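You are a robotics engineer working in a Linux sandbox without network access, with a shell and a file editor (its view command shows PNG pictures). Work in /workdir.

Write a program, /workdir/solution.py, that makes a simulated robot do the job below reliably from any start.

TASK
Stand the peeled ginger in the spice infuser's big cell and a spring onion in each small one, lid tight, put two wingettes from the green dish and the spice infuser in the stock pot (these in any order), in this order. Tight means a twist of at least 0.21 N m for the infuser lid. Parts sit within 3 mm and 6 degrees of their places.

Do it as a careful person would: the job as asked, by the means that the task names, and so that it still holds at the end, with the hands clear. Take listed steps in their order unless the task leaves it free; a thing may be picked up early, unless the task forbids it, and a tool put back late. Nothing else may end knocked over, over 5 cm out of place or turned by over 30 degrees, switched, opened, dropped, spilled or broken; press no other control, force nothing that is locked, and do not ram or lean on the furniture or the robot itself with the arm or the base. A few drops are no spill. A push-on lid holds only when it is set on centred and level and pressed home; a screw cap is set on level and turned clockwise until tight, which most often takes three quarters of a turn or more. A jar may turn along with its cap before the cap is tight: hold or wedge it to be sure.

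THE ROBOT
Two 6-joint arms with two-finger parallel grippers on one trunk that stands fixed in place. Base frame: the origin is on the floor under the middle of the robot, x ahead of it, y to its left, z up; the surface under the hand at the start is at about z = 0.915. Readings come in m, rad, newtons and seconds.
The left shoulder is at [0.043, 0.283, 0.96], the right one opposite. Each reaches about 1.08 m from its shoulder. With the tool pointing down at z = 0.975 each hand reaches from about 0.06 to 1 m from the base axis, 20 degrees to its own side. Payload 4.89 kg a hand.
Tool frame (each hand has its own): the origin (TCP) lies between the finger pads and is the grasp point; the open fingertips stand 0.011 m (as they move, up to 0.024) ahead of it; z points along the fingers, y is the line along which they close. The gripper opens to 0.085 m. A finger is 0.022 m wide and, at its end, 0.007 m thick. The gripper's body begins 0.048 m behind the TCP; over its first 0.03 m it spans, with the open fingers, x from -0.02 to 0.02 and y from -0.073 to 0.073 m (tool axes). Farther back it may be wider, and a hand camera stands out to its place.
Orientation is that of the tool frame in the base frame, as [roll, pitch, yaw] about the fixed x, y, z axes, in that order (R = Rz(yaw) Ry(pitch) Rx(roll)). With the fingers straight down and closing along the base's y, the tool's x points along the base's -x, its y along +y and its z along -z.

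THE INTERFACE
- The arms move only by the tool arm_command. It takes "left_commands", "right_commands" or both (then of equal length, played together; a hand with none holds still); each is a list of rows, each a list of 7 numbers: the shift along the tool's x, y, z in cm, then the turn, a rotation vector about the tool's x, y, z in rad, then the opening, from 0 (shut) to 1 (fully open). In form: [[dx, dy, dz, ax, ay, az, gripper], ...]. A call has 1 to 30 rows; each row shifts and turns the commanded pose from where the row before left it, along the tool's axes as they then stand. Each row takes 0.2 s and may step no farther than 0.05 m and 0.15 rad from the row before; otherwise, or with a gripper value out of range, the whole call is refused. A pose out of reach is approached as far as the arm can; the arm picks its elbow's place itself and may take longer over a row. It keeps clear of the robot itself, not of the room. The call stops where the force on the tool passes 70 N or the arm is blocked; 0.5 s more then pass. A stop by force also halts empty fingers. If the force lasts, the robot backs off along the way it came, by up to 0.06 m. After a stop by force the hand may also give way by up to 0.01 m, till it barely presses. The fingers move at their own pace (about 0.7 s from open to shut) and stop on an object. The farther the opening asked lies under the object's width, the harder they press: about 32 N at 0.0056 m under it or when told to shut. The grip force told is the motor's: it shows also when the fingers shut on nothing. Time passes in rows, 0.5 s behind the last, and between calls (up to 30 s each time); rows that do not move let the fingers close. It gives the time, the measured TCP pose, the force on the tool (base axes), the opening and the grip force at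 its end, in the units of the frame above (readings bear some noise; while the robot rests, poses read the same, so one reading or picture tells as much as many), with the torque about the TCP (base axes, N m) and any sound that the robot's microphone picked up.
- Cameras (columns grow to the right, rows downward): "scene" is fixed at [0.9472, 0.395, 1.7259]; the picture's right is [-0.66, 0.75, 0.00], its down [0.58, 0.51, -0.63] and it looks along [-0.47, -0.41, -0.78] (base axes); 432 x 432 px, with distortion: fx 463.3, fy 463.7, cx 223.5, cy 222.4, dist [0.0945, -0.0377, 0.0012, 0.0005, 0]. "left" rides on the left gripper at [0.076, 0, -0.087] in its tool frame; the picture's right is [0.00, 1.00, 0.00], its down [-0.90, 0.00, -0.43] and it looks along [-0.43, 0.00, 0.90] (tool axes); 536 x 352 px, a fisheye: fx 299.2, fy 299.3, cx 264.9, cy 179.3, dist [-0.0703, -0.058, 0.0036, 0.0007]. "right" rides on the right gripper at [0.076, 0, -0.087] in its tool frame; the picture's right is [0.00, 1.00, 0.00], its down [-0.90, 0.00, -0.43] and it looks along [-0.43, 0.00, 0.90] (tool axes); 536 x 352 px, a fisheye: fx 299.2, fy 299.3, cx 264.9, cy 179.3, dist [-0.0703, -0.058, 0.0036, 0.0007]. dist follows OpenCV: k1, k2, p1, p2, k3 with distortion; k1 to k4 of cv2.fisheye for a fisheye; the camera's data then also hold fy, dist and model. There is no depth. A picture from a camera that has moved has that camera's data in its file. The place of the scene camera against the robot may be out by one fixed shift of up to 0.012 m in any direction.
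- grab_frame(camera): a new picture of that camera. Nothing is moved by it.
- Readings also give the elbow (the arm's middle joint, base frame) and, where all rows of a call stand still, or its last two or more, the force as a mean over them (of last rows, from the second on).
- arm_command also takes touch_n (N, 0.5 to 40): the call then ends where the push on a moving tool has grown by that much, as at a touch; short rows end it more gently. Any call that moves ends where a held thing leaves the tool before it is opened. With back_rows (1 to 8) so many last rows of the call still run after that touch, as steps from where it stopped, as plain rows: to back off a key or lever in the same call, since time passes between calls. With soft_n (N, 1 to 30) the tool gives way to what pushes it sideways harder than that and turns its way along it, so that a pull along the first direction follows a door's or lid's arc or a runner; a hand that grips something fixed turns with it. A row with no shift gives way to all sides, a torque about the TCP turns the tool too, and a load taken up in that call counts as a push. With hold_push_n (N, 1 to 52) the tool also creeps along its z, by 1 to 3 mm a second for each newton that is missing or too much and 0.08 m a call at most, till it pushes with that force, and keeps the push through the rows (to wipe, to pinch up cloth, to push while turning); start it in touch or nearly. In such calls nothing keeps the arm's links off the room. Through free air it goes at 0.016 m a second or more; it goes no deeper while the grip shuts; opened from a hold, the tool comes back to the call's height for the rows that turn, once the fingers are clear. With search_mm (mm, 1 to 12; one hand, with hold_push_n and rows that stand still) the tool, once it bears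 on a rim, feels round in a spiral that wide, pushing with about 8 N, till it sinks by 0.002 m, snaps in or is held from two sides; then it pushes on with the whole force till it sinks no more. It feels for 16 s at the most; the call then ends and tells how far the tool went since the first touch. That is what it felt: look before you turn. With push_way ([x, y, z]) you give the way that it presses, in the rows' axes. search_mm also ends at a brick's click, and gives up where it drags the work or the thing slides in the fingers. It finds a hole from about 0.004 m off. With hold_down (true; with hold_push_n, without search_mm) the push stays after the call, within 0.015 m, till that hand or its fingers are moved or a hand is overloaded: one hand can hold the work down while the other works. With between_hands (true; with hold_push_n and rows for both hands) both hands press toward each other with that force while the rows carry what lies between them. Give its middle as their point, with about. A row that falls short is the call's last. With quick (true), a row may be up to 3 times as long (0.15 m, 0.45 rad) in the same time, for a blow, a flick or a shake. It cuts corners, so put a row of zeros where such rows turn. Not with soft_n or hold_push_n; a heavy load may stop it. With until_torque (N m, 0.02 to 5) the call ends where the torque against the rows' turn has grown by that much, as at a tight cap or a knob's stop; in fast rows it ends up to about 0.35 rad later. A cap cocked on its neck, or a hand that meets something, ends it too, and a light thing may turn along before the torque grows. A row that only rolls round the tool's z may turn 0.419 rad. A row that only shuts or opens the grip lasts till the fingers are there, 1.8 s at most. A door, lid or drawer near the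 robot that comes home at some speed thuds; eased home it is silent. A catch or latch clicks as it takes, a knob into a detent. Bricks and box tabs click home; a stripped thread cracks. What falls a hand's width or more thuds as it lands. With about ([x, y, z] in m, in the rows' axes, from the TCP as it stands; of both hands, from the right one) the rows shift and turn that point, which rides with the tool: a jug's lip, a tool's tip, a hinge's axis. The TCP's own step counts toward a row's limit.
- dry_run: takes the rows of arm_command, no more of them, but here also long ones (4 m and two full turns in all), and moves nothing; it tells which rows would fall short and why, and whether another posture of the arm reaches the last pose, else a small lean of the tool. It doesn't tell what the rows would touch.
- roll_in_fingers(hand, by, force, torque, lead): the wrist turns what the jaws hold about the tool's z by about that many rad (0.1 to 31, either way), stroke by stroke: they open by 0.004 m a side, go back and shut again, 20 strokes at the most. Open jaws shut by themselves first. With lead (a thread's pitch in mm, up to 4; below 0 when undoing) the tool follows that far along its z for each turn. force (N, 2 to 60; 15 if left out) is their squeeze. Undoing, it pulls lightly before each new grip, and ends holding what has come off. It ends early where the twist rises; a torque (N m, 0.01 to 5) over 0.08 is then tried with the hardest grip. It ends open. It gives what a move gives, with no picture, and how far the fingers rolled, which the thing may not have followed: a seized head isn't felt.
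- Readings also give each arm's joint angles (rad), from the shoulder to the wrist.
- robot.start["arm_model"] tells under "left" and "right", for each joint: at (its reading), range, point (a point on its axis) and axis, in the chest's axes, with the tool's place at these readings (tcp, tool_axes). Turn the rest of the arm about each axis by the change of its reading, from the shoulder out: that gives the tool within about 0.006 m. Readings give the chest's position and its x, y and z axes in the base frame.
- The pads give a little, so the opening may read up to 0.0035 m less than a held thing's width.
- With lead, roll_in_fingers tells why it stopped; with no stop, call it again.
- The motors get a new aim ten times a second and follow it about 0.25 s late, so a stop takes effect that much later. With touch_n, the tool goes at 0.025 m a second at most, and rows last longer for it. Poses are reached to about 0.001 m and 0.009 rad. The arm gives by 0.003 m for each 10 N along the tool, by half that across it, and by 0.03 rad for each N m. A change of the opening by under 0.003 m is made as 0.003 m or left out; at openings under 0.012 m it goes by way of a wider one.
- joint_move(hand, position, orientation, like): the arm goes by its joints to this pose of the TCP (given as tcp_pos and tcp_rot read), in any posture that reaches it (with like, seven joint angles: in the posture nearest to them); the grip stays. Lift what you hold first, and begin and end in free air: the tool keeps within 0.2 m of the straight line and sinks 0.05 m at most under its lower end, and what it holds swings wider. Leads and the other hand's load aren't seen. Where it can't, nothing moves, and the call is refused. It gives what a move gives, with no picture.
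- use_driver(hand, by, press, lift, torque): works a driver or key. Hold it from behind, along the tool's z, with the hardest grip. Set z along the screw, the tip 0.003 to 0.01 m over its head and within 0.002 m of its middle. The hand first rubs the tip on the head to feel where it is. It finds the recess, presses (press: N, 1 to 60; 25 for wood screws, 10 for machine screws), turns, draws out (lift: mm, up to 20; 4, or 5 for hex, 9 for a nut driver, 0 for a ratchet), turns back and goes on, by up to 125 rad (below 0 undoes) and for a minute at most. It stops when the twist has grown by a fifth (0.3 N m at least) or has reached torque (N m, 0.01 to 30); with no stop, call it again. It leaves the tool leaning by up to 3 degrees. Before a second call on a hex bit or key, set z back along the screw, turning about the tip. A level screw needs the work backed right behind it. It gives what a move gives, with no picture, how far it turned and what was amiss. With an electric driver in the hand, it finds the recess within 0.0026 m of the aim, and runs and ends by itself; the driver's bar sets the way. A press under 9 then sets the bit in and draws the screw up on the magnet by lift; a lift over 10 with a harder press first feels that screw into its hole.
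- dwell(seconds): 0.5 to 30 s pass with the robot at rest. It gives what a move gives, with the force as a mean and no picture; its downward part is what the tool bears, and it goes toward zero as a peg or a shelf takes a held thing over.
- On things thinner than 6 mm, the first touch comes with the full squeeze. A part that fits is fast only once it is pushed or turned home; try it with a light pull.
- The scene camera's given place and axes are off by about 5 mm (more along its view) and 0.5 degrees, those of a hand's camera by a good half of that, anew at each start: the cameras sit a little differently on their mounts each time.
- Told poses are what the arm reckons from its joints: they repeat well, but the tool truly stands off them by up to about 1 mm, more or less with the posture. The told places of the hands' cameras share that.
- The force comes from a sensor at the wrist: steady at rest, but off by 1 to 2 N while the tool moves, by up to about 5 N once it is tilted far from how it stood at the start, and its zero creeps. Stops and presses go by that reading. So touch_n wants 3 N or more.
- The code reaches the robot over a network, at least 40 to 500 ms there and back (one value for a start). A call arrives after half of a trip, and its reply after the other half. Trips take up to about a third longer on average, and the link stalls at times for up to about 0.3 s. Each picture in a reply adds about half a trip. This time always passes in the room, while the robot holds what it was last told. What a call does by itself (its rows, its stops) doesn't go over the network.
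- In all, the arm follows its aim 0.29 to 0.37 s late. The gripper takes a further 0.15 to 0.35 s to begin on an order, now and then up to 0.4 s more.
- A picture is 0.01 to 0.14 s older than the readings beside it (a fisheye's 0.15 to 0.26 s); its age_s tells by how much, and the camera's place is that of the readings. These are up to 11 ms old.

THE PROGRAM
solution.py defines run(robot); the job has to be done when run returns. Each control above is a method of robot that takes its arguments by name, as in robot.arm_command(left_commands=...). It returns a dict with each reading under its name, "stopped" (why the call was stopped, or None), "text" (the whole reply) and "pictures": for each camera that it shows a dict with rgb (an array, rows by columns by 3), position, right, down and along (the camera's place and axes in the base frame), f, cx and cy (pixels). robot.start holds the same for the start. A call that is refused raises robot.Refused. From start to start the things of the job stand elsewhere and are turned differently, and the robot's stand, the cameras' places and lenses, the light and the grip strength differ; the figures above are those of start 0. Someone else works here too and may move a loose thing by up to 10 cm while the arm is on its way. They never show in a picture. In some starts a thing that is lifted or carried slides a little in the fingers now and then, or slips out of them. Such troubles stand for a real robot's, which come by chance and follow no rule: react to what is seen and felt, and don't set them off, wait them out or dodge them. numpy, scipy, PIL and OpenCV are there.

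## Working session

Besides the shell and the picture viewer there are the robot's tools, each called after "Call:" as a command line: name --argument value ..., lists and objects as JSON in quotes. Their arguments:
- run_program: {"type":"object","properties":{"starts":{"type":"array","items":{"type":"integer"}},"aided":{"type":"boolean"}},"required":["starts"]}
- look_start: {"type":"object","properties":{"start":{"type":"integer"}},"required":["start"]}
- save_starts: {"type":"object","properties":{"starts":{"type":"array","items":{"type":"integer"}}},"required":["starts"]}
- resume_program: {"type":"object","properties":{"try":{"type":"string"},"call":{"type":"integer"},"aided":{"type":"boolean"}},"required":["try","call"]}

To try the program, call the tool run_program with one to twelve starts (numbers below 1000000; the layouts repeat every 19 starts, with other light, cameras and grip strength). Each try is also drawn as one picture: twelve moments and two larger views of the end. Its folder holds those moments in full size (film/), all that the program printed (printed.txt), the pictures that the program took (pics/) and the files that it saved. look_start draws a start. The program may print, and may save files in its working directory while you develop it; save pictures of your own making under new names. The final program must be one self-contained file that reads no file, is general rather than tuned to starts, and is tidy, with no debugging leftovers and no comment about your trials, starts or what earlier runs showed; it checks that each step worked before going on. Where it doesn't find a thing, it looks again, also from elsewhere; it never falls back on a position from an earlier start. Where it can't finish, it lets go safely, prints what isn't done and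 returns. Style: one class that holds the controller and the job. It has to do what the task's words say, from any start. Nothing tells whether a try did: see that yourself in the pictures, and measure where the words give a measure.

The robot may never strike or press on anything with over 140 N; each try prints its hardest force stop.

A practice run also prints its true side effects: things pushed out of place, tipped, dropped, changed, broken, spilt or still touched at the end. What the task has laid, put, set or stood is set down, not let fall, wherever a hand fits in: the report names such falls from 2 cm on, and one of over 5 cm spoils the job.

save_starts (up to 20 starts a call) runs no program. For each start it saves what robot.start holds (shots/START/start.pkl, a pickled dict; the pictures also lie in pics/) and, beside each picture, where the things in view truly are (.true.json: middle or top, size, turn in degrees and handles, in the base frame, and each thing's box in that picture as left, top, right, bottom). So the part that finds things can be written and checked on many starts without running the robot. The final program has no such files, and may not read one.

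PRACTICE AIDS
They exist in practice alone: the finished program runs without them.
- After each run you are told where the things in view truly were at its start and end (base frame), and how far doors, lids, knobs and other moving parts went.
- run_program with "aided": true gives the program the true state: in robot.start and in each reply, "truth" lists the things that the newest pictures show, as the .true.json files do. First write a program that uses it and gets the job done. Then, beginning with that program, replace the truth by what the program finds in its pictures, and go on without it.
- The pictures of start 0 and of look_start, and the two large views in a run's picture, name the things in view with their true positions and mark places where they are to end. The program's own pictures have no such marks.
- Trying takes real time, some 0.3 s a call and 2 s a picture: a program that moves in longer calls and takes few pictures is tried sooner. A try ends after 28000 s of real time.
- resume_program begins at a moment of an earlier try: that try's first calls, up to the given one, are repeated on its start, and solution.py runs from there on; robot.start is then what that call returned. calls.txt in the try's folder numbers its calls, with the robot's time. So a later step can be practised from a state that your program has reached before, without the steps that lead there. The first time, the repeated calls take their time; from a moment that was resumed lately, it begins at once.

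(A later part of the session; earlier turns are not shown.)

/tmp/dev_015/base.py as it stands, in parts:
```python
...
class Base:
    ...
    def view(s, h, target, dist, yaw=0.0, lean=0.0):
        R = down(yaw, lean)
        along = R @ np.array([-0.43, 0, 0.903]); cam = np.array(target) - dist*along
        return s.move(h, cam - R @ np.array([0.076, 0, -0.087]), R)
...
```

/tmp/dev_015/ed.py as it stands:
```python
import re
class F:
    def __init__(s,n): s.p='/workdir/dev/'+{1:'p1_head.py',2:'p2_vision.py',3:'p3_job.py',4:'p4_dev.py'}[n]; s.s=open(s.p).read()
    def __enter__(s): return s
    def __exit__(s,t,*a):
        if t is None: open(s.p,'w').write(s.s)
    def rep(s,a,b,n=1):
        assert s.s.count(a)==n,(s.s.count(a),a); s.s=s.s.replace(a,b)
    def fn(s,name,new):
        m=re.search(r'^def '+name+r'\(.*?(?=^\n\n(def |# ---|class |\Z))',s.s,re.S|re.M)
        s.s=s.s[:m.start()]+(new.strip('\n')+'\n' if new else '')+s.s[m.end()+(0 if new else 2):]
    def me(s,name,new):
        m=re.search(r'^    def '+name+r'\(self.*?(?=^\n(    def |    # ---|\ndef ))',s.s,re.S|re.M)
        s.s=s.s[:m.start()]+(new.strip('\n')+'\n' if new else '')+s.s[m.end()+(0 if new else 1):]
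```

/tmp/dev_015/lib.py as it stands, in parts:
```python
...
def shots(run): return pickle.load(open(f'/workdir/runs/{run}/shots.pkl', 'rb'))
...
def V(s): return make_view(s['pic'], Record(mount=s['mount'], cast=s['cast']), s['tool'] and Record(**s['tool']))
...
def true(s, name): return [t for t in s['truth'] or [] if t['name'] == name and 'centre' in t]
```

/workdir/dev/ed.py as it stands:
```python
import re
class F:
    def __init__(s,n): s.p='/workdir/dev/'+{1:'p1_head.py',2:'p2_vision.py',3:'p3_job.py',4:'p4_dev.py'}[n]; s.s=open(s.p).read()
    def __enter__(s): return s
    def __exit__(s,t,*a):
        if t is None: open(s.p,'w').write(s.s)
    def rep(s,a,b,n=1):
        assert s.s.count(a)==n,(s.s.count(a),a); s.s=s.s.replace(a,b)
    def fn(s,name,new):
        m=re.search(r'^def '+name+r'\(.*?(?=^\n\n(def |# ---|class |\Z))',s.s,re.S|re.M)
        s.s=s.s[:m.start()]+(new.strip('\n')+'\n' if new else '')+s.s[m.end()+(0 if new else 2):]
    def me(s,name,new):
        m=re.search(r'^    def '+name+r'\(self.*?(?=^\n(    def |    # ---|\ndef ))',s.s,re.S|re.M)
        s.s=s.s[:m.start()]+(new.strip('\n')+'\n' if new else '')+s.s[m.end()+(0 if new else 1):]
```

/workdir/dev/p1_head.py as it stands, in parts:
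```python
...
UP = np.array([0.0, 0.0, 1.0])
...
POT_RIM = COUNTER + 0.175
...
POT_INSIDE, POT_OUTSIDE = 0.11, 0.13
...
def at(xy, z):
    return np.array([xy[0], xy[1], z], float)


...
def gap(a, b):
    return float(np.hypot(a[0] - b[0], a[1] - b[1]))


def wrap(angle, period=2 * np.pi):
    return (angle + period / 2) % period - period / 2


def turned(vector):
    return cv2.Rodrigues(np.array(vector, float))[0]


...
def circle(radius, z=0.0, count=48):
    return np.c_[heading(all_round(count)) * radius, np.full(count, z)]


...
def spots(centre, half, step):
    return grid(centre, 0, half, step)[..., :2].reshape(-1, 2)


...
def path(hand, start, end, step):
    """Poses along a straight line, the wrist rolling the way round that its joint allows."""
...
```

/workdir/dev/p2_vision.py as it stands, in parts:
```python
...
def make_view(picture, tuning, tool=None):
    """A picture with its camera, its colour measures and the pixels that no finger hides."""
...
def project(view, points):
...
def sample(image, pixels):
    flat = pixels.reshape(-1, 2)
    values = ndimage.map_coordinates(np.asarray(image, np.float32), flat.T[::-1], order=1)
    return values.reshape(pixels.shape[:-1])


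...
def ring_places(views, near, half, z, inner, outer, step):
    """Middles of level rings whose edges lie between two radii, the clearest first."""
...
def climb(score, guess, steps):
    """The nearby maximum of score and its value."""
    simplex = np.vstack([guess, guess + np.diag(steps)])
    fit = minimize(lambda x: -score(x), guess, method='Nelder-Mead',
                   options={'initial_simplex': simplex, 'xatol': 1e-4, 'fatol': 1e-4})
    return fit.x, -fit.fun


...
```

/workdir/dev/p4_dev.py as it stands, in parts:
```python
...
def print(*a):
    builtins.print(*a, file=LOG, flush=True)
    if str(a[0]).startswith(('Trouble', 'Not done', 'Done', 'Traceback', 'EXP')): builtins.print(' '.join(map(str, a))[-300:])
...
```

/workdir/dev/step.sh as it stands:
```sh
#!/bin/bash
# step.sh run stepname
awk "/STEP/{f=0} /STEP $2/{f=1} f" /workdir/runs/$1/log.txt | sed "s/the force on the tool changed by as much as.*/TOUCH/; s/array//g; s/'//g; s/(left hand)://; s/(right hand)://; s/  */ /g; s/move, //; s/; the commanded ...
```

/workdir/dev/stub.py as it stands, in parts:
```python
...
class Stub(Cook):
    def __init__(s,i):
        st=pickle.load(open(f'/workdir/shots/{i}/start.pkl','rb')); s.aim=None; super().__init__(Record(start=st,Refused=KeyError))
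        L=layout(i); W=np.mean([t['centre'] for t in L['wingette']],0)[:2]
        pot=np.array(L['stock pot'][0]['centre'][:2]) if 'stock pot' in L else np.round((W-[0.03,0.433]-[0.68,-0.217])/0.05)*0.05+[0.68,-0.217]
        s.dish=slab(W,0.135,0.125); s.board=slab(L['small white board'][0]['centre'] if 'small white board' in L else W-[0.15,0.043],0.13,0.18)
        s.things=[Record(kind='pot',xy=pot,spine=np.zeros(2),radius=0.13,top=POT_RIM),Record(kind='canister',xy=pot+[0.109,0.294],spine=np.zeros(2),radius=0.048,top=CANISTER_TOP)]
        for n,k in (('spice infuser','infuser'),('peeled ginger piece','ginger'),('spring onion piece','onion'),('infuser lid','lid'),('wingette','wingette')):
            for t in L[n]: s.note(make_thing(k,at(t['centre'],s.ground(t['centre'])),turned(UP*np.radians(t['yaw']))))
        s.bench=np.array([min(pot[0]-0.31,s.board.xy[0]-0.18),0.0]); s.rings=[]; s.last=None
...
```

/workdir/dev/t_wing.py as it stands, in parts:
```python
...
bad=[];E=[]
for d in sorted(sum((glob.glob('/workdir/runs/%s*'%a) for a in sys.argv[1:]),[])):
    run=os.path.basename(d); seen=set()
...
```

View /tmp/s.png

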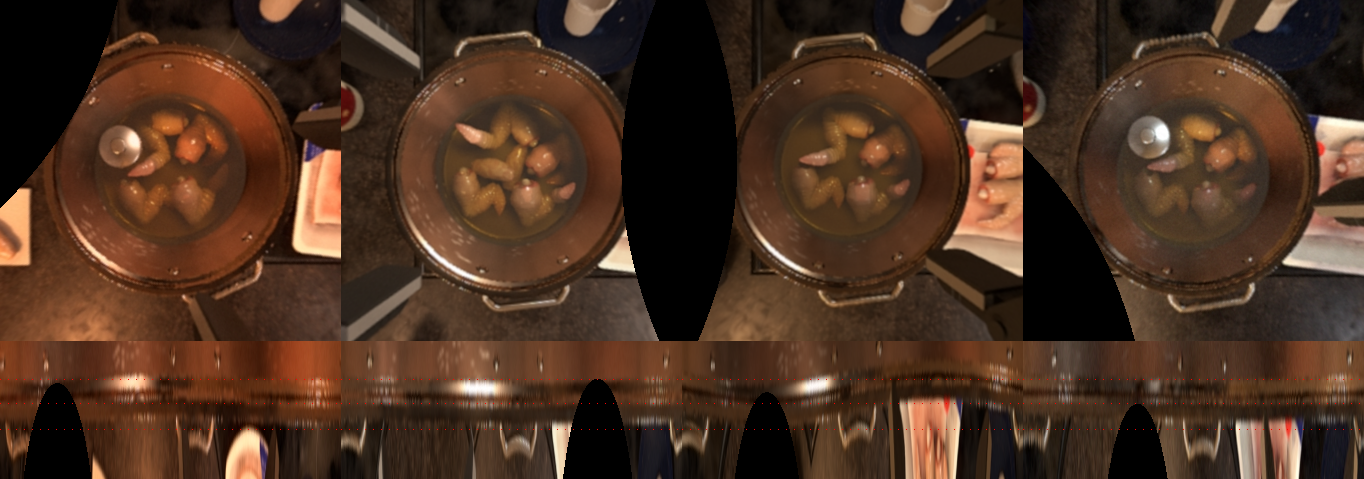

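```bash
cd /workdir && cat > /tmp/c.py <<'EOF'
exec(open('dev/lib.py').read())
import time
def find_pot(view, near, half):
    def rim_score(xy):
        pixels = project(view, at(xy, POT_RIM) + rings)
        shown = sample(view.clear, pixels).min(0)
        edges = np.tanh(np.diff(sample(shade, pixels), axis=0) / 0.1) * shown
        return np.std(edges.mean(1)) + np.std(np.abs(edges).mean(1))
    shade = view.light + view.warm
    rings = np.array([circle(radius, count=90) for radius in np.arange(0.104, 0.134, 0.0015)])
    fits = [climb(rim_score, max(spots(xy, 0.01, 0.002), key=rim_score), [0.001] * 2)
            for xy in ring_places([view], near, half, POT_RIM, 0.111, 0.128, 0.002)[:2]]
    return fits
E=[]
for d in sorted(glob.glob('runs/01[456]*')):
    S=shots(os.path.basename(d)); m=[s['mount'] for s in S if s['cam']=='right'][-1]
    for s in S:
        if s['tag'].startswith('view_pot') and true(s,'stock pot'):
            s['mount']=m
            c=np.array(true(s,'stock pot')[0]['centre'][:2]); v=V(s)
            for off in ([0.001,0.002],):
                t=time.time(); F=find_pot(v,c+off,0.12); t=time.time()-t
                F.sort(key=lambda f:-f[1])
                e=gap(F[0][0],c); E.append((e,F[0][1],F[1][1] if len(F)>1 and gap(F[1][0],c)>0.005 else 0,t))
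                if e>0.003: print(d,s['n'],[(f[0]-c,f[1]) for f in F])
print(len(E),np.percentile(E,[0,10,50,90,100],axis=0).T)
import json
for n in range(39):
    st=pickle.load(open(f'/workdir/shots/{n}/start.pkl','rb'))
    v=make_view(st['pictures']['scene'],Record(mount=np.zeros(6),cast=np.zeros(2)))
    T=[t for j in (n%19,n%19+19) for c in ('scene','left','right') for t in json.load(open(f'/workdir/shots/{j}/pics/000_{c}.true.json'))['things'] if 'centre' in t]
    W=np.mean(np.unique([t['centre'] for t in T if t['name']=='wingette'],axis=0),0)[:2]; c=np.round((W-[0.03,0.433]-[0.68,-0.217])/0.05)*0.05+[0.68,-0.217]
    F=find_pot(v,W+[-0.04,-0.45],0.25); print(n,[(((f[0]-c)*1000).round(0).tolist(),round(f[1],2)) for f in F],end='; ')
EOF
python3 /tmp/c.py | head -40
```

```text
Traceback (most recent call last):
  File "/tmp/c.py", line 16, in <module>
    S=shots(os.path.basename(d)); m=[s['mount'] for s in S if s['cam']=='right'][-1]
                                    ~~~~~~~~~~~~~~~~~~~~~~~~~~~~~~~~~~~~~~~~~~~~^^^^
IndexError: list index out of range
```

```bash
cd /workdir && sed -i "s/m=\[s\['mount'\] for s in S if s\['cam'\]=='right'\]\[-1\]/m=([0]+[s['mount'] for s in S if s['cam']=='right'])[-1]/" /tmp/c.py && python3 /tmp/c.py | head -40
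```

```text
runs/014_start11 139 [(array([ 0.0028, -0.0016]), 0.32964926958084106), (array([ 0.2091, -0.128 ]), 0.13128888607025146)]
runs/014_start13 164 [(array([-0.0024, -0.004 ]), 0.2990197241306305), (array([ 0.0972, -0.0441]), 0.1374085545539856)]
runs/015_start27 174 [(array([ 0.003 , -0.0034]), 0.3008699417114258), (array([ 0.053, -0.042]), 0.14734341204166412)]
runs/015_start28 119 [(array([0.0003, 0.0033]), 0.36763447523117065), (array([ 0.1632, -0.1857]), 0.11727306991815567)]
runs/015_start31 15 [(array([-0.0028, -0.0022]), 0.31911489367485046), (array([ 0.163 , -0.1909]), 0.1294659674167633)]
runs/016_start27 160 [(array([0.0051, 0.0009]), 0.3082992434501648), (array([ 0.2391, -0.0217]), 0.10848808288574219)]
runs/016_start27 174 [(array([0.0058, 0.0021]), 0.309255450963974), (array([ 0.1011, -0.0383]), 0.13918253779411316)]
runs/016_start27 188 [(array([0.005 , 0.0011]), 0.3143354654312134), (array([ 0.1193, -0.0303]), 0.13842803239822388)]
runs/016_start3 27 [(array([ 0.0016, -0.0025]), 0.3484744429588318), (array([-0.2274, -0.1033]), 0.08501262217760086)]
runs/016_start31 7 [(array([-0.0027, -0.0023]), 0.3283542990684509), (array([ 0.1636, -0.1918]), 0.12886583805084229)]
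runs/016_start33 17 [(array([-0.001 , -0.0059]), 0.3172680139541626), (array([ 0.102 , -0.0178]), 0.14227502048015594)]
143 [[0.0001 0.0005 0.0011 0.0025 0.0061]
 [0.2982 0.3205 0.3691 0.4117 0.4694]
 [0.062  0.0939 0.1288 0.1474 0.165 ]
 [0.1415 0.1482 0.2209 0.2661 0.2873]]
0 [([12.0, -9.0], 0.34), ([29.0, 148.0], 0.17)]; 1 [([5.0, -1.0], 0.39), ([44.0, 114.0], 0.12)]; 2 [([16.0, 11.0], 0.32), ([61.0, 76.0], 0.19)]; 3 [([1.0, -1.0], 0.39), ([-33.0, -233.0], 0.16)]; 4 [([1.0, 1.0], 0.37), ([-29.0, -221.0], 0.17)]; 5 [([-6.0, 14.0], 0.39), ([-12.0, -225.0], 0.2)]; 6 [([-14.0, 6.0], 0.41), ([-67.0, -55.0], 0.16)]; 7 [([6.0, 9.0], 0.41), ([-86.0, -57.0], 0.13)]; 8 [([4.0, -7.0], 0.35), ([-182.0, 137.0], 0.16)]; 9 [([5.0, 24.0], 0.31), ([-7.0, 157.0], 0.14)]; 10 [([6.0, -6.0], 0.37), ([29.0, 165.0], 0.16)]; 11 [([-3.0, -0.0], 0.4), ([-62.0, -239.0], 0.16)]; 12 [([-27.0, 22.0], 0.42), ([-80.0, -45.0], 0.17)]; 13 [([8.0, 13.0], 0.4), ([-37.0, -240.0], 0.17)]; 14 [([-5.0, 17.0], 0.48), ([-162.0, -140.0], 0.17)]; 15 [([15.0, 8.0], 0.31), ([59.0, 80.0], 0.15)]; 16 [([3.0, -3.0], 0.36), ([-53.0, -235.0], 0.14)]; 17 [([1.0, -4.0], 0.41), ([-198.0, 139.0], 0.15)]; 18 [([0.0, -8.0], 0.37), ([-196.0, 169.0], 0.14)]; 19 [([-11.0, -4.0], 0.35), ([-23.0, -239.0], 0.19)]; 20 [([16.0, 6.0], 0.43), ([3.0, 257.0], 0.15)]; 21 [([-18.0, -9.0], 0.35), ([24.0, 83.0], 0.12)]; 22 [([-14.0, 9.0], 0.4), ([-96.0, -87.0], 0.13)]; 23 [([-11.0, 1.0], 0.4), ([-57.0, -65.0], 0.16)]; 24 [([5.0, 20.0], 0.41), ([151.0, -182.0], 0.21)]; 25 [([7.0, -3.0], 0.37), ([-85.0, -51.0], 0.15)]; 26 [([0.0, 6.0], 0.43), ([23.0, 144.0], 0.17)]; 27 [([-3.0, -2.0], 0.43), ([60.0, 204.0], 0.19)]; 28 [([-15.0, -1.0], 0.36), ([-68.0, 219.0], 0.19)]; 29 [([-2.0, 3.0], 0.51), ([-35.0, -37.0], 0.13)]; 30 [([-12.0, 20.0], 0.34),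 ([109.0, -185.0], 0.22)]; 31 [([-2.0, 8.0], 0.38), ([36.0, 116.0], 0.12)]; 32 [([12.0, -3.0], 0.34), ([63.0, 58.0], 0.17)]; 33 [([8.0, -3.0], 0.38), ([-45.0, -72.0], 0.14)]; 34 [([-3.0, -15.0], 0.42), ([31.0, 238.0], 0.18)]; 35 [([9.0, 16.0], 0.36), ([32.0, 66.0], 0.12)]; 36 [([4.0, -4.0], 0.32), ([13.0, 131.0], 0.14)]; 37 [([2.0, -2.0], 0.32), ([-196.0, 135.0], 0.15)]; 38 [([-10.0, -18.0], 0.35), ([-243.0, -136.0], 0.15)]; 
```

```bash
cd /workdir && cat > /tmp/e.py <<'EOF'
exec(open('dev/ed.py').read())
with F(2) as f:
    f.s=f.s[:f.s.index('def find_pot')]+'''def find_pot(view, near, half):
    """The stock pot by its rim, whose light and dark bands run truly round its middle."""
    def rim_score(xy):
        pixels = project(view, at(xy, POT_RIM) + rings)
        steps = np.diff(sample(shade, pixels), axis=0)
        edges = np.tanh(steps / 0.1) * sample(view.clear, pixels).min(0)
        return edges.mean(1).std() + np.abs(edges).mean(1).std()

    shade = view.light + view.warm
    rings = np.array([circle(radius, count=90) for radius in np.arange(0.104, 0.134, 0.0015)])
    fits = [climb(rim_score, max(spots(xy, 0.01, 0.002), key=rim_score), [0.001] * 2)
            for xy in ring_places([view], near, half, POT_RIM, 0.111, 0.128, 0.002)[:2]]
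    xy, score = max(fits, key=lambda fit: fit[1], default=(None, 0))
    if score < 0.24:
        return None
    return Record(kind='pot', xy=xy, spine=np.zeros(2), radius=POT_OUTSIDE, top=POT_RIM, score=score)


'''
EOF
python3 /tmp/e.py; for r in 016_start27 016_start33 016_start22 016_start26; do echo $r; grep -n grab_frame -B1 -A1 runs/$r/calls.txt | sed -n 4,12p | cut -c1-100; done; python3 - <<'EOF'
exec(open('/workdir/dev/lib.py').read())
for r in ('016_start27','016_start33','016_start22','016_start26'):
    print(r,[round(s['pic']['age_s'],2) for s in shots(r)][:12])
EOF
```

```text
016_start27
4:4 5.8 s grab_frame
5-5 8.4 s arm_command
6:6 8.6 s grab_frame
7-7 11.2 s arm_command
8:8 11.4 s grab_frame
9-9 15.2 s arm_command
10:10 15.4 s grab_frame
11-11 18.6 s arm_command
12:12 18.8 s grab_frame
016_start33
4:4 5.1 s grab_frame
5-5 7.4 s arm_command
6:6 7.5 s grab_frame
7-7 9.7 s arm_command
8:8 9.8 s grab_frame
9-9 13.3 s arm_command
10:10 13.4 s grab_frame
11-11 16.3 s arm_command
12:12 16.4 s grab_frame
016_start22
4:4 5.2 s grab_frame
5-5 10.0 s arm_command
6-6 12.8 s arm_command
7:7 12.9 s grab_frame
8-8 18.2 s arm_command
9:9 18.3 s grab_frame
10-10 20.1 s arm_command
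11:11 20.3 s grab_frame
12-12 24.3 s arm_command
016_start26
4:4 6.3 s grab_frame
5-5 11.3 s arm_command
6-6 14.9 s arm_command
7:7 15.0 s grab_frame
8-8 20.9 s arm_command
9:9 21.1 s grab_frame
10-10 22.9 s arm_command
11:11 23.1 s grab_frame
12-12 27.1 s arm_command
016_start27 [0.05, 0.18, 0.2, 0.21, 0.2, 0.18, 0.2, 0.2, 0.21, 0.2, 0.21, 0.21]
016_start33 [0.03, 0.24, 0.22, 0.24, 0.23, 0.21, 0.24, 0.21, 0.22, 0.23, 0.21, 0.22]
016_start22 [0.1, 0.22, 0.2, 0.2, 0.19, 0.18, 0.18, 0.22, 0.23, 0.23, 0.23, 0.21]
016_start26 [0.08, 0.26, 0.17, 0.17, 0.18, 0.19, 0.17, 0.24, 0.23, 0.25, 0.23, 0.25]
```

```bash
cd /workdir && cat > /tmp/d.py <<'EOF'
exec(open('/workdir/dev/lib.py').read())
for d in sorted(glob.glob('runs/%s*'%sys.argv[1])):
    S=shots(os.path.basename(d)); out=[]
    for s in S:
        I=true(s,'spice infuser'); P=true(s,'peeled ginger piece')+true(s,'spring onion piece')
        if I and len(P)==4 and all(gap(p['centre'],I[0]['centre'])<0.03 for p in P):
            I=I[0]; r=[]
            for p in P:
                o=np.subtract(p['centre'],I['centre']); o=turned(UP*-np.radians(I.get('yaw',0)))@o
                r.append(f"({o[0]*1000:.0f},{o[1]*1000:.0f},{o[2]*1000:.0f}) y{wrap(p.get('yaw',0)-I.get('yaw',0),180):.0f} t{p.get('tilt')}" if p is P[0] else f"({o[0]*1000:.0f},{o[1]*1000:.0f}) t{p.get('tilt')}")
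            out.append(f"{s['n']} {s['tag'][:14]} {' '.join(r)}")
    print(d[5:]); 
    for o in out[:1]+out[1:][-1:]: print('   ',o)
EOF
python3 /tmp/d.py 016; python3 - <<'EOF'
exec(open('/workdir/dev/lib.py').read())
S=shots('016_start22')
for t in S[-2]['truth']: print(t)
EOF
```

```text
016_start22
    82 view_infuser/f (-11,2,-2) y0 t0 (9,15) t0 (16,0) t0 (9,-14) t0
    214 view_pot/stow_ (-12,2,-1) y-1 t0 (8,15) t0 (15,0) t0 (9,-13) t0
016_start25
    83 view_infuser/f (-12,-1,-2) y0 t0 (7,16) t0 (16,-0) t0 (7,-14) t0
    182 view_pot/stow_ (-12,-1,-1) y0 t0 (8,16) t0 (16,-0) t0 (8,-14) t0
016_start26
    121 view_infuser/f (-12,-0,-2) y-2 t0 (9,13) t0 (16,0) t0 (7,-14) t0
    236 view_pot/stow_ (-12,0,-1) y-2 t0 (9,14) t0 (17,0) t0 (8,-14) t0
016_start27
    94 view_infuser/f (-13,3,-2) y-8 t0 (8,16) t0 (18,0) t0 (8,-15) t0
    188 view_pot/stow_ (-14,3,-2) y-8 t0 (8,16) t0 (17,0) t0 (8,-15) t0
016_start28
    94 view_infuser/f (-11,1,-2) y1 t0 (9,14) t0 (16,-1) t0 (8,-14) t0
    226 view_pot/stow_ (-12,1,1) y-4 t22 (8,14) t18 (17,1) t18 (10,-15) t18
016_start3
016_start31
    86 view_infuser/f (-13,0,-2) y-1 t0 (7,15) t0 (17,1) t0 (8,-13) t0
    210 view_pot/stow_ (-12,4,0) y-7 t28 (8,13) t19 (17,0) t19 (9,-15) t19
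016_start33
    105 view_infuser/f (-12,0,-2) y1 t0 (9,-15) t0 (8,16) t0 (17,1) t0
    219 view_pot/stow_ (-11,1,-1) y0 t0 (9,-16) t0 (9,16) t0 (18,1) t0
016_start36
    86 view_infuser/f (-11,0,-2) y1 t0 (9,16) t0 (18,0) t0 (9,-14) t0
    184 view_pot/stow_ (-11,0,-1) y1 t0 (8,16) t0 (17,0) t0 (9,-14) t0
016_start37
    85 view_infuser/f (-11,-1,-2) y0 t0 (8,13) t0 (17,0) t0 (9,-14) t0
    179 view_pot/stow_ (-11,0,-2) y0 t0 (8,13) t0 (17,1) t0 (9,-13) t0
{'name': 'spice infuser', 'centre': [0.609, -0.152, 0.95], 'size': [0.054, 0.054, 0.06], 'yaw': 57.0, 'tilt': 0, 'foot_top_z': [0.92, 0.98]}
{'name': 'peeled ginger piece', 'centre': [0.601, -0.161, 0.949], 'size': [0.016, 0.03, 0.049], 'yaw': 56.0, 'tilt': 0, 'foot_top_z': [0.924, 0.973]}
{'name': 'spring onion piece', 'centre': [0.601, -0.137, 0.949], 'size': [0.013, 0.013, 0.049], 'yaw': 23.0, 'tilt': 0, 'foot_top_z': [0.924, 0.973]}
{'name': 'spring onion piece', 'centre': [0.617, -0.139, 0.949], 'size': [0.013, 0.013, 0.049], 'yaw': 35.0, 'tilt': 0, 'foot_top_z': [0.924, 0.973]}
{'name': 'spring onion piece', 'centre': [0.625, -0.152, 0.949], 'size': [0.013, 0.013, 0.049], 'yaw': -94.0, 'tilt': 0, 'foot_top_z': [0.924, 0.973]}
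{'name': 'infuser lid', 'centre': [0.609, -0.152, 0.985], 'size': [0.061, 0.061, 0.028], 'yaw': -104.0, 'tilt': 0, 'foot_top_z': [0.971, 0.999]}
{'name': 'wingette', 'centre': [0.685, -0.17, 0.931], 'size': [0.076, 0.033, 0.022], 'yaw': 161.0, 'tilt': 0, 'foot_top_z': [0.92, 0.942]}
{'name': 'stock pot', 'top': [0.681, -0.168, 0.92], 'size': [0.169, 0.169], 'yaw': -90.0}
{'name': 'wingette', 'centre': [0.683, -0.128, 0.937], 'size': [0.076, 0.034, 0.022], 'yaw': -94.0, 'tilt': 23, 'foot_top_z': [0.912, 0.962]}
{'name': 'stock pot', 'centre': [0.681, -0.168, 1.003], 'size': [0.255, 0.32, 0.175], 'yaw': -90.0, 'tilt': 0, 'foot_top_z': [0.915, 1.09], 'handles': [[0.831, -0.151, 1.057], [0.531, -0.186, 1.057]]}
{'name': 'chicken wing', 'centre': [0.636, -0.212, 0.94], 'corners': [[0.652, -0.257, 0.959], [0.656, -0.177, 0.941], [0.593, -0.195, 0.931], [0.638, -0.264, 0.96]], 'top_z': 0.968}
{'name': 'chicken wing', 'centre': [0.747, -0.166, 0.936], 'corners': [[0.792, -0.171, 0.934], [0.739, -0.11, 0.957], [0.713, -0.142, 0.933], [0.738, -0.214, 0.939]], 'top_z': 0.967}
{'name': 'small white board', 'centre': [0.529, 0.22, 0.919], 'size': [0.18, 0.13, 0.008], 'yaw': -94.0, 'tilt': 0, 'foot_top_z': [0.915, 0.923]}
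{'name': 'trivet', 'centre': [0.62, 0.44, 0.924], 'size': [0.18, 0.18, 0.018], 'yaw': -90.0, 'tilt': 0, 'foot_top_z': [0.915, 0.933]}
{'name': 'left rear knob', 'centre': [1.033, -0.14, 1.121], 'handles': [[1.025, -0.14, 1.122]], 'moves': 'turns', 'axis': [-0.99, 0.0, 0.12], 'pivot': [1.043, -0.14, 1.119], 'now': 180.0, 'shut_open': [180.0, 0.0]}
{'name': 'plastic measuring cup', 'centre': [0.936, -0.285, 0.957], 'size': [0.069, 0.067, 0.077], 'yaw': -90.0, 'tilt': 0, 'foot_top_z': [0.919, 0.996]}
```

```bash
cd /workdir && python3 /tmp/d.py 015 | grep -v '^015' | cut -c1-45 | paste - - ; bash dev/step.sh 016_start27 fill_infuser | head -40
```

```text
    82 view_infuser/f (-12,0,-2) y1 t0 (8,14)	    196 pick/stow_wing (-14,-0,-1) y1 t0 (8,1
    82 view_infuser/f (-12,1,-2) y-1 t0 (8,15	    234 pick/stow_wing (-13,3,-1) y1 t0 (9,16
    82 view_infuser/f (-13,1,-2) y-2 t0 (8,14	    276 seek/pick/stow (-13,2,-1) y-2 t0 (8,1
    109 view_infuser/f (-12,-0,-2) y0 t0 (8,1	    290 pick/stow_wing (-12,0,-1) y0 t0 (9,15
    98 view_infuser/f (-12,-1,-2) y0 t0 (16,0	    223 pick/stow_wing (-12,-1,-1) y0 t0 (16,
    101 view_infuser/f (-11,0,-2) y-1 t0 (9,1	    336 seek/pick/stow (-14,0,-1) y1 t0 (8,16
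    82 view_infuser/f (-12,0,-2) y-2 t0 (8,15	    163 view_pot/stow_ (-13,2,-10) y-26 t133 
    94 view_infuser/f (-11,1,-2) y-2 t0 (9,14	    223 pick/stow_wing (-11,6,-1) y-3 t0 (8,1
    82 view_infuser/f (-11,-1,-2) y0 t0 (9,15	    173 pick/stow_wing (-11,0,-1) y-1 t0 (8,1
    82 view_infuser/f (-11,2,-2) y-1 t0 (8,15	    410 seek/stow_wing (-9,7,-1) y-4 t0 (9,15
    82 view_infuser/f (-12,1,-2) y0 t0 (8,14)	    179 pick/stow_wing (-12,0,-1) y0 t0 (8,14
[48 104s] STEP fill_infuser
[50 106s] spot infuser [.4817 .0006] yaw 0 {rim: .9806 dividers: .7995} err [.7 .6] true z .945 yaw .0 tilt 0
 cells [None None None None]
[50 106s] choose plan_grasp left [.6996 .1055 .988 ] 1.5533506026360482 [. .] cost .19 gap .0273 .0s
[52 110s] spot ginger [.6999 .1052] yaw 1 {misfit: .0005} err [-.1 .2] true z .947 yaw .0 tilt 0
[52 110s] choose plan_grasp left [.6999 .1052 .988 ] 1.5847822560084976 [. .] cost .0 gap .0281 .0s
[53 116s] left [lower] 21 {touch_n: 4} off [ .2 -.6 .1] z .9881 F [.3 .6 -.2] w .04 .1 
[54 118s] left [set_fingers] 1 {} off [ .2 -.4 .1] z .9881 F [.3 .4 -.3] w .0155 7.4 
[56 123s] spot infuser [.4815 .0004] yaw 0 {rim: .8886 dividers: .8353} err [.5 .4] true z .945 yaw .0 tilt 0
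[56 123s] seat foot [-.75 . 65.1 ]
[57 130s] left [seat] 29 {touch_n: 3} off [ .2 .2 -.3] z .9997 F [-.5 .7 -.5] w .0155 7.2 
[58 132s] left [set_fingers] 1 {} off [ .1 .2 -.2] z .9997 F [-.3 .6 -.5] w .0274 .0 
[61 136s] spot infuser [.4813 .0003] yaw -1 {rim: .9886 dividers: .7587} err [.3 .3] true z .945 yaw .0 tilt 0
 cells [1.5 2 .67 None None None]
[61 136s] choose plan_grasp left [.6863 .0504 .988 ] .02292926944984511 [. .] cost .0 gap .0492 .0s
[63 139s] spot onion [.6868 .0536] yaw 31 {misfit: .0005} err [.8 .6] true z .947 yaw -90.0 tilt 0
[63 139s] choose plan_grasp left [.6868 .0536 .988 ] .01402157042547692 [. .] cost .0 gap .0488 .0s
[64 145s] left [lower] 20 {touch_n: 4} off [-.2 -.2 -.7] z .9873 F [-.3 .5 -.1] w .0367 .1 
[65 147s] left [set_fingers] 1 {} off [-.1 -.1 -.6] z .9873 F [-.4 .4 -.4] w .013 9.0 
[67 151s] spot infuser [ .4812 -.0001] yaw -1 {rim: .9886 dividers: .8991} err [ .2 -.1] true z .945 yaw .0 tilt 0
[67 151s] seat foot [ .5 . 64.3]
[68 158s] left [seat] 29 {touch_n: 3} off [ .4 -.5 .2] z 1.0002 F [-.2 1.0 -.9] w .013 9.1 
[69 160s] left [set_fingers] 1 {} off [ .2 -.5 .2] z 1.0002 F [-.3 .8 -.7] w .0252 .1 
[72 164s] spot infuser [.4813 .0005] yaw -1 {rim: .9888 dividers: .8438} err [.3 .5] true z .945 yaw .0 tilt 0
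 cells [1.4 1 .63 .6 0 .95 None None]
[72 164s] choose plan_grasp left [.622  .0576 .988 ] 1.0314592359538375 [. .] cost .13 gap .0263 .0s
[74 168s] spot onion [.6227 .059 ] yaw 20 {misfit: .0007} err [.7 2. ] true z .947 yaw -90.0 tilt 0
[74 168s] choose plan_grasp left [.6227 .059  .988 ] 1.135663446217892 [. .] cost .01 gap .0271 .0s
[75 174s] left [lower] 20 {touch_n: 4} off [ .6 .1 -.2] z .9878 F [-.3 .9 -.4] w .0371 .0 
[76 175s] left [set_fingers] 1 {} off [ .5 .1 -.2] z .9878 F [-.1 1.0 -.3] w .013 8.8 
[78 179s] spot infuser [ .4814 -. ] yaw 0 {rim: .9727 dividers: .9012} err [ .4 -. ] true z .945 yaw .0 tilt 0
[78 179s] seat foot [ 3.25 . 64.8 ]
[79 187s] left [seat] 30 {touch_n: 3} off [.3 .3 .5] z 1.0005 F [-.3 .3 -.4] w .013 8.9 
[80 188s] left [set_fingers] 1 {} off [.2 .2 .4] z 1.0005 F [-.1 .5 -.4] w .0252 .1 
[83 192s] spot infuser [.4812 .0004] yaw 0 {rim: .9855 dividers: .8709} err [.2 .4] true z .945 yaw .0 tilt 0
 cells [1.1 1 .64 .6 0 .95 1.0 0 .92 None]
[83 192s] choose plan_grasp left [.6219 .1096 .988 ] -.0382410832067579 [. .] cost .01 gap .034 .0s
[85 195s] spot onion [.6233 .1073] yaw -52 {misfit: .0005} err [1.3 .3] true z .947 yaw -90.0 tilt 0
[85 195s] choose plan_grasp left [.6233 .1073 .988 ] -.11968484862460638 [. .] cost .01 gap .0333 .0s
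[86 200s] left [lower] 20 {touch_n: 4} off [ .1 -.4 -.1] z .9879 F [-.3 .9 -.2] w .0371 .1 
```

```bash
cd /workdir && python3 -c "
import json
for c in ('scene','left'):
    d=json.load(open('shots/0/pics/000_%s.true.json'%c)); print(d.keys())
    for t in d['things']:
        if any(k in t['name'] for k in ('ginger','onion','infuser','pot')): print(t)
"; ls start0 start0/pics
```

```text
dict_keys(['time_s', 'things'])
{'name': 'spice infuser', 'centre': [0.407, 0.123, 0.945], 'size': [0.054, 0.054, 0.06], 'yaw': -98.0, 'tilt': 0, 'foot_top_z': [0.915, 0.975], 'box': [275, 223, 305, 261]}
{'name': 'peeled ginger piece', 'centre': [0.6, 0.155, 0.947], 'size': [0.016, 0.03, 0.049], 'yaw': 0.0, 'tilt': 0, 'foot_top_z': [0.923, 0.972], 'box': [236, 301, 250, 324]}
{'name': 'spring onion piece', 'centre': [0.522, 0.157, 0.947], 'size': [0.013, 0.013, 0.049], 'yaw': -90.0, 'tilt': 0, 'foot_top_z': [0.923, 0.972], 'box': [265, 277, 274, 296]}
{'name': 'spring onion piece', 'centre': [0.522, 0.107, 0.947], 'size': [0.013, 0.013, 0.049], 'yaw': -90.0, 'tilt': 0, 'foot_top_z': [0.923, 0.972], 'box': [245, 262, 254, 281]}
{'name': 'spring onion piece', 'centre': [0.586, 0.103, 0.947], 'size': [0.013, 0.013, 0.049], 'yaw': -90.0, 'tilt': 0, 'foot_top_z': [0.923, 0.972], 'box': [224, 283, 230, 301]}
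{'name': 'infuser lid', 'centre': [0.56, 0.228, 0.937], 'size': [0.061, 0.061, 0.028], 'yaw': -90.0, 'tilt': 0, 'foot_top_z': [0.923, 0.951], 'box': [269, 311, 304, 344]}
{'name': 'stock pot', 'centre': [0.68, -0.217, 1.003], 'size': [0.255, 0.32, 0.175], 'yaw': -90.0, 'tilt': 0, 'foot_top_z': [0.915, 1.09], 'handles': [[0.83, -0.2, 1.057], [0.53, -0.234, 1.057]], 'box': [-2, 140, 140, 288]}
dict_keys(['time_s', 'things'])
{'name': 'spice infuser', 'centre': [0.407, 0.123, 0.945], 'size': [0.054, 0.054, 0.06], 'yaw': -98.0, 'tilt': 0, 'foot_top_z': [0.915, 0.975], 'box': [162, 80, 207, 124]}
{'name': 'peeled ginger piece', 'centre': [0.6, 0.155, 0.947], 'size': [0.016, 0.03, 0.049], 'yaw': 0.0, 'tilt': 0, 'foot_top_z': [0.923, 0.972], 'box': [204, 203, 225, 225]}
{'name': 'spring onion piece', 'centre': [0.522, 0.157, 0.947], 'size': [0.013, 0.013, 0.049], 'yaw': -90.0, 'tilt': 0, 'foot_top_z': [0.923, 0.972], 'box': [205, 163, 219, 182]}
{'name': 'spring onion piece', 'centre': [0.522, 0.107, 0.947], 'size': [0.013, 0.013, 0.049], 'yaw': -90.0, 'tilt': 0, 'foot_top_z': [0.923, 0.972], 'box': [175, 163, 188, 182]}
{'name': 'spring onion piece', 'centre': [0.586, 0.103, 0.947], 'size': [0.013, 0.013, 0.049], 'yaw': -90.0, 'tilt': 0, 'foot_top_z': [0.923, 0.972], 'box': [177, 197, 192, 217]}
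{'name': 'infuser lid', 'centre': [0.56, 0.228, 0.937], 'size': [0.061, 0.061, 0.028], 'yaw': -90.0, 'tilt': 0, 'foot_top_z': [0.923, 0.951], 'box': [239, 170, 275, 205]}
{'name': 'stock pot', 'centre': [0.68, -0.217, 1.003], 'size': [0.255, 0.32, 0.175], 'yaw': -90.0, 'tilt': 0, 'foot_top_z': [0.915, 1.09], 'handles': [[0.83, -0.2, 1.057], [0.53, -0.234, 1.057]], 'box': [7, 185, 124, 327]}
start0:
pics

start0/pics:
000_left.json
000_left.png
000_right.json
000_right.png
000_scene.json
000_scene.png
```

View /workdir/start0/pics/000_scene.png

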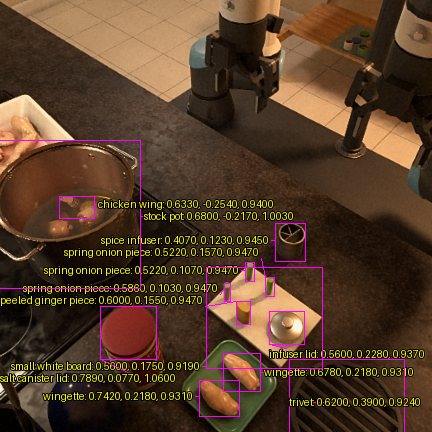

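```bash
cd /workdir && cat > dev/ginger.py <<'EOF'
exec(open('/workdir/dev/lib.py').read())
for d in sorted(sum([glob.glob('runs/%s*'%a) for a in sys.argv[1:]],[])):
    S=shots(os.path.basename(d)); out=[]; last=None
    for s in S:
        I=true(s,'spice infuser'); P=true(s,'peeled ginger piece')
        if I and P and gap(P[0]['centre'],I[0]['centre'])<0.03 and P[0]['centre'][2]-I[0]['centre'][2]<0.02:
            I=I[0]; p=P[0]
            o=np.subtract(p['centre'],I['centre']); o=turned(UP*-np.radians(I.get('yaw',0)))@o*1000; y=wrap(p.get('yaw',0)-I.get('yaw',0),180)
            now=np.r_[o[:2],y/1.5]
            if last is None or np.abs(now-last).max()>1.7:
                out.append(f"{s['n']} {s['tag'].split('/')[-1][:10]}/{s['tag'].split('/')[0][:11]} ({o[0]:.0f},{o[1]:.0f}) y{y:.0f} t{p['tilt']}/{I['tilt']}"); last=now
    print(d[5:],' | '.join(out))
EOF
python3 dev/ginger.py 014 015 016
```

```text
014_start0 87 fill_infus/view_infuse (-11,-1) y1 t0/0
014_start11 36 fill_infus/view_infuse (-12,0) y-1 t0/0
014_start13 37 fill_infus/view_infuse (-13,0) y-1 t0/0
014_start16 37 fill_infus/view_infuse (-11,-1) y0 t0/0
014_start7 37 fill_infus/view_infuse (-14,-1) y-5 t0/0
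015_start19 49 fill_infus/view_infuse (-13,0) y1 t0/0
015_start20 49 fill_infus/view_infuse (-12,1) y-1 t0/0 | 141 stow_infus/view_pot (-13,3) y0 t0/0
015_start22 49 fill_infus/view_infuse (-10,0) y1 t0/0
015_start23 49 fill_infus/view_infuse (-12,1) y-2 t0/0
015_start24 50 fill_infus/view_infuse (-12,-0) y0 t0/0
015_start25 50 fill_infus/view_infuse (-12,-1) y0 t0/0
015_start27 66 fill_infus/view_infuse (-11,0) y0 t0/0 | 174 stow_infus/view_pot (-14,-0) y1 t0/0
015_start28 49 fill_infus/view_infuse (-12,0) y-2 t0/0 | 139 stow_infus/view_pot (-13,2) y-26 t133/133
015_start29 61 fill_infus/view_infuse (-12,0) y-2 t0/0 | 150 stow_infus/view_pot (-14,3) y-1 t0/0 | 183 stow_winge/seek (-11,6) y-3 t0/0
015_start30 49 fill_infus/view_infuse (-11,-1) y0 t0/0
015_start31 49 fill_infus/view_infuse (-11,2) y-2 t0/0 | 174 stow_infus/view_pot (-9,7) y-4 t0/0
015_start34 49 fill_infus/view_infuse (-12,1) y0 t0/0
016_start22 49 fill_infus/view_infuse (-11,1) y-1 t0/0
016_start25 50 fill_infus/view_infuse (-12,-2) y-1 t0/0
016_start26 50 fill_infus/view_infuse (-11,0) y-2 t0/0
016_start27 61 fill_infus/view_infuse (-13,3) y-9 t0/0
016_start28 61 fill_infus/view_infuse (-11,1) y1 t0/0 | 218 stow_infus/put_in_pot (-16,0) y-3 t0/0 | 226 stow_infus/view_pot (-12,1) y-4 t22/16
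016_start3 
016_start31 50 fill_infus/view_infuse (-13,-1) y-1 t0/0 | 202 stow_infus/put_in_pot (-16,-0) y0 t0/0 | 210 stow_infus/view_pot (-12,4) y-7 t28/18
016_start33 60 fill_infus/view_infuse (-12,0) y1 t0/0
016_start36 49 fill_infus/view_infuse (-12,0) y1 t0/0
016_start37 50 fill_infus/view_infuse (-11,0) y0 t0/0
```

```bash
cd /workdir && for r in 016_start28 016_start31 016_start22; do bash dev/step.sh $r stow_infuser; done; bash dev/step.sh 015_start31 stow_infuser 2>/dev/null| head -30; ls runs/015_start31
```

```text
[207 571s] STEP stow_infuser
[210 580s] choose stow_infuser right [ .868  -.2714 1.0125] -1.3089969389957476 [ .1294 -.483 ] cost 14.4 gap .008 .0s
[210 580s] choose plan_grasp right [ .5934 -.0012 1.0075] 3.141592653589793 [-.5 . ] cost 3.13 gap .1053 .0s
[213 594s] spot closed infuser [ .5816 -.0008] yaw 0 {} err [.6 .2] true z .945 yaw -32.0 tilt 0
[213 594s] choose plan_grasp right [ .593  -.0008 1.0075] 3.141592653589793 [-.5 . ] cost 3.0 gap .1058 .0s
[214 599s] right [lower] 20 {touch_n: 4} off [-.7 -.8 -.5] z 1.007 F [1.1 -1.1 .3] w .0464 .1 
[215 601s] right [set_fingers] 1 {} off [-.5 -.6 -.2] z 1.0072 F [.9 -1.0 .4] w .0212 39.8 
[215 601s] choose put_in_pot right [ .865  -.2714 1.0122] -1.3089969389957474 [ .1294 -.483 ] cost 14.85 gap .0076 .0s
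[219 622s] right [lower_into_pot] 29 {touch_n: 6} off [-1.6 -1.3 .7] z 1.0729 F [-.6 .3 -.4] w .0212 39.8 
[220 628s] right [lower] 36 {touch_n: 4} off [-1.1 -1.2 23.9] z 1.0311 F [-.6 .7 1.7] w .0212 39.5 row 27 TOUCH
[221 634s] right [lower_into_pot put_in_pot] 26 {hold_push_n: 5} off [-.1 -5.3 -8.1] z 1.023 F [-1.0 .4 3.0] w .0212 39.3 
[222 640s] right [lower_into_pot put_in_pot] 26 {hold_push_n: 5} off [ .7 -2.4 -3.9] z 1.0182 F [-1.1 .7 3.1] w .0212 39.7 
[223 641s] right [set_fingers] 1 {} off [ .6 -2.3 -.4] z 1.0169 F [-.4 .4 1.4] w .034 .0 
[191 511s] STEP stow_infuser
[194 519s] choose stow_infuser right [ .8629 -.2609 1.0125] -1.3089969389957476 [ .1294 -.483 ] cost 15.48 gap .0066 .1s
[194 519s] choose plan_grasp right [ .5728 -.0019 1.0075] 3.141592653589793 [-.5 . ] cost 3.12 gap .1127 .0s
[197 533s] spot closed infuser [ .5587 -.002 ] yaw 0 {} err [-3.3 -. ] true z .945 yaw -31.0 tilt 0
[197 533s] choose plan_grasp right [ .5701 -.002  1.0075] 3.141592653589793 [-.5 . ] cost 3.0 gap .1144 .0s
[198 538s] right [lower] 19 {touch_n: 4} off [ .4 -.2 .7] z 1.0082 F [-.8 -.8 1.0] w .0464 .2 
[199 540s] right [set_fingers] 1 {} off [ .3 -.2 .6] z 1.0083 F [-1.3 -.8 1.2] w .0213 22.0 
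[199 540s] choose put_in_pot right [ .8629 -.2639 1.0133] -1.3089969389957474 [ .1294 -.483 ] cost 15.27 gap .0051 .0s
[203 560s] right [lower_into_pot] 29 {touch_n: 6} off [-.5 .2 -.5] z 1.0728 F [-.8 .8 -1.0] w .0213 22.3 
[204 565s] right [lower] 33 {touch_n: 4} off [-.3 -.7 24.7] z 1.033 F [-1.1 .2 1.0] w .0213 22.6 row 23 TOUCH
[205 571s] right [lower_into_pot put_in_pot] 26 {hold_push_n: 5} off [ 1. -5.3 -8.8] z 1.0242 F [-1.2 .8 2.3] w .0213 21.9 
[206 577s] right [lower_into_pot put_in_pot] 26 {hold_push_n: 5} off [ .5 -2.5 -3.4] z 1.0201 F [-1.0 .8 3.1] w .0213 22.0 
[207 579s] right [set_fingers] 1 {} off [ .7 -1.7 -1. ] z 1.0182 F [-.7 .1 .5] w .0333 .1 
[166 435s] STEP stow_infuser
[168 436s] choose stow_infuser right [ .747  -.2276 1.0131] 2.356194490192345 [ .1414 -.1414] cost 2.16 gap .0035 .0s
[168 436s] choose plan_grasp right [.352  .0029 1.0081] 1.5707963267948966 [-.  -.2] cost 1.21 gap .1975 .0s
[170 442s] spot closed infuser [ .351 -.002] yaw 0 {} err [. .] true z .945 yaw -34.0 tilt 0
[170 442s] choose plan_grasp right [.351  .0028 1.0081] 1.5707963267948966 [-.  -.2] cost 1.2 gap .1982 .0s
[171 447s] right [lower] 20 {touch_n: 4} off [ .3 -.3 .4] z 1.0085 F [-.9 -1.0 2.0] w .0463 .2 
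[172 450s] right [set_fingers] 1 {} off [ .2 -.3 .3] z 1.0085 F [-.6 -.5 1.7] w .0216 34.0 
[172 450s] choose put_in_pot right [ .747  -.2276 1.0135] 2.356194490192345 [ .1414 -.1414] cost 2.16 gap .0035 .0s
[176 464s] right [lower_into_pot] 27 {touch_n: 6} off [-7.2 7.8 54.8] z 1.1283 F [-.1 -.3 -.7] w .0216 33.9 row 18 TOUCH
[177 466s] choose put_in_pot right [ .7552 -.2166 1.0135] 2.617993877991494 [ .1732 -.1 ] cost 3.94 gap .0033 .0s
[180 472s] right [lower_into_pot] 27 {touch_n: 6} off [-7.2 4.5 56.2] z 1.1297 F [.8 -.2 -1.1] w .0216 33.5 row 18 TOUCH
[181 475s] choose put_in_pot right [ .738  -.2366 1.0135] 2.356194490192345 [ .1414 -.1414] cost 4.28 gap .0033 .0s
[184 481s] right [lower_into_pot] 27 {touch_n: 6} off [-5.9 7.4 55.1] z 1.1286 F [-.5 .2 -.3] w .0216 34.1 row 18 TOUCH
[185 483s] choose put_in_pot right [ .7607 -.2058 1.0135] 2.879793265790644 [ .1932 -.0518] cost 6.03 gap .0032 .0s
[188 490s] right [lower_into_pot] 27 {touch_n: 6} off [-8.3 3.1 54.4] z 1.1279 F [-.3 -.4 -.9] w .0216 34.2 row 18 TOUCH
[189 492s] choose put_in_pot right [ .744  -.2156 1.0135] 2.356194490192345 [ .1414 -.1414] cost 8.41 gap .0092 .0s
[192 501s] right [lower_into_pot] 27 {touch_n: 6} off [-1.7 .9 2.8] z 1.0763 F [-2.9 2.4 -.8] w .0216 33.7 row 27 TOUCH
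Trouble: there is no room for the closed infuser in the pot.
[194 505s] choose set_down right [.3461 .0033 1.0085] 2.356194490192345 [ .1414 -.1414] cost .0 gap .179 .0s
[196 514s] right [lower] 13 {touch_n: 3} off [-.5 .3 6.3] z 1.0088 F [.3 -.7 1.3] w .0216 34.1 row 10 TOUCH
[197 516s] right [set_fingers] 1 {} off [-.4 .2 . ] z 1.0088 F [.0 -.6 1.0] w .0372 .0 
[201 526s] choose stow_infuser right [ .6133 -.1539 1.0131] -.2617993877991502 [-.1932 .0518] cost 10.21 gap .0068 .0s
[201 526s] choose plan_grasp right [ .3518 -.0041 1.0081] -1.0471975511965979 [-.1  .1732] cost 1.21 gap .1769 .0s
[203 533s] spot closed infuser [.3495 .0011] yaw 0 {} err [.5 1.1] true z .945 yaw 12.0 tilt 0
[203 533s] choose plan_grasp right [ .3518 -.003  1.0081] -1.0471975511965979 [-.1  .1732] cost 1.2 gap .1774 .0s
[204 538s] right [lower] 21 {touch_n: 4} off [-.2 .1 -. ] z 1.0081 F [.6 -.1 .7] w .0463 .0 
[205 540s] right [set_fingers] 1 {} off [-.3 .1 .1] z 1.0082 F [-.2 -.7 .6] w .0216 33.4 
[205 540s] choose put_in_pot right [ .6133 -.1539 1.0132] -.2617993877991494 [-.1932 .0518] cost 10.21 gap .0068 .0s
[208 553s] right [lower_into_pot] 27 {touch_n: 6} off [-. 1.1 -.2] z 1.073 F [-.4 -.3 -1.1] w .0216 33.7 
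[209 560s] right [lower] 35 {touch_n: 4} off [ .4 1.1 14.6] z 1.0228 F [.0 -.2 -1.1] w .0216 33.6 row 30 TOUCH
[210 566s] right [lower_into_pot put_in_pot] 26 {hold_push_n: 5} off [-.5 1.1 -9.4] z 1.0134 F [1.0 -1.3 3.4] w .0216 34.2 
[211 568s] right [set_fingers] 1 {} off [-.4 .8 1. ] z 1.0134 F [.1 -.4 .5] w .0331 .0 
calls.txt
film
film.png
pics
printed.txt
shots.pkl
solution.py
states.pkl
```

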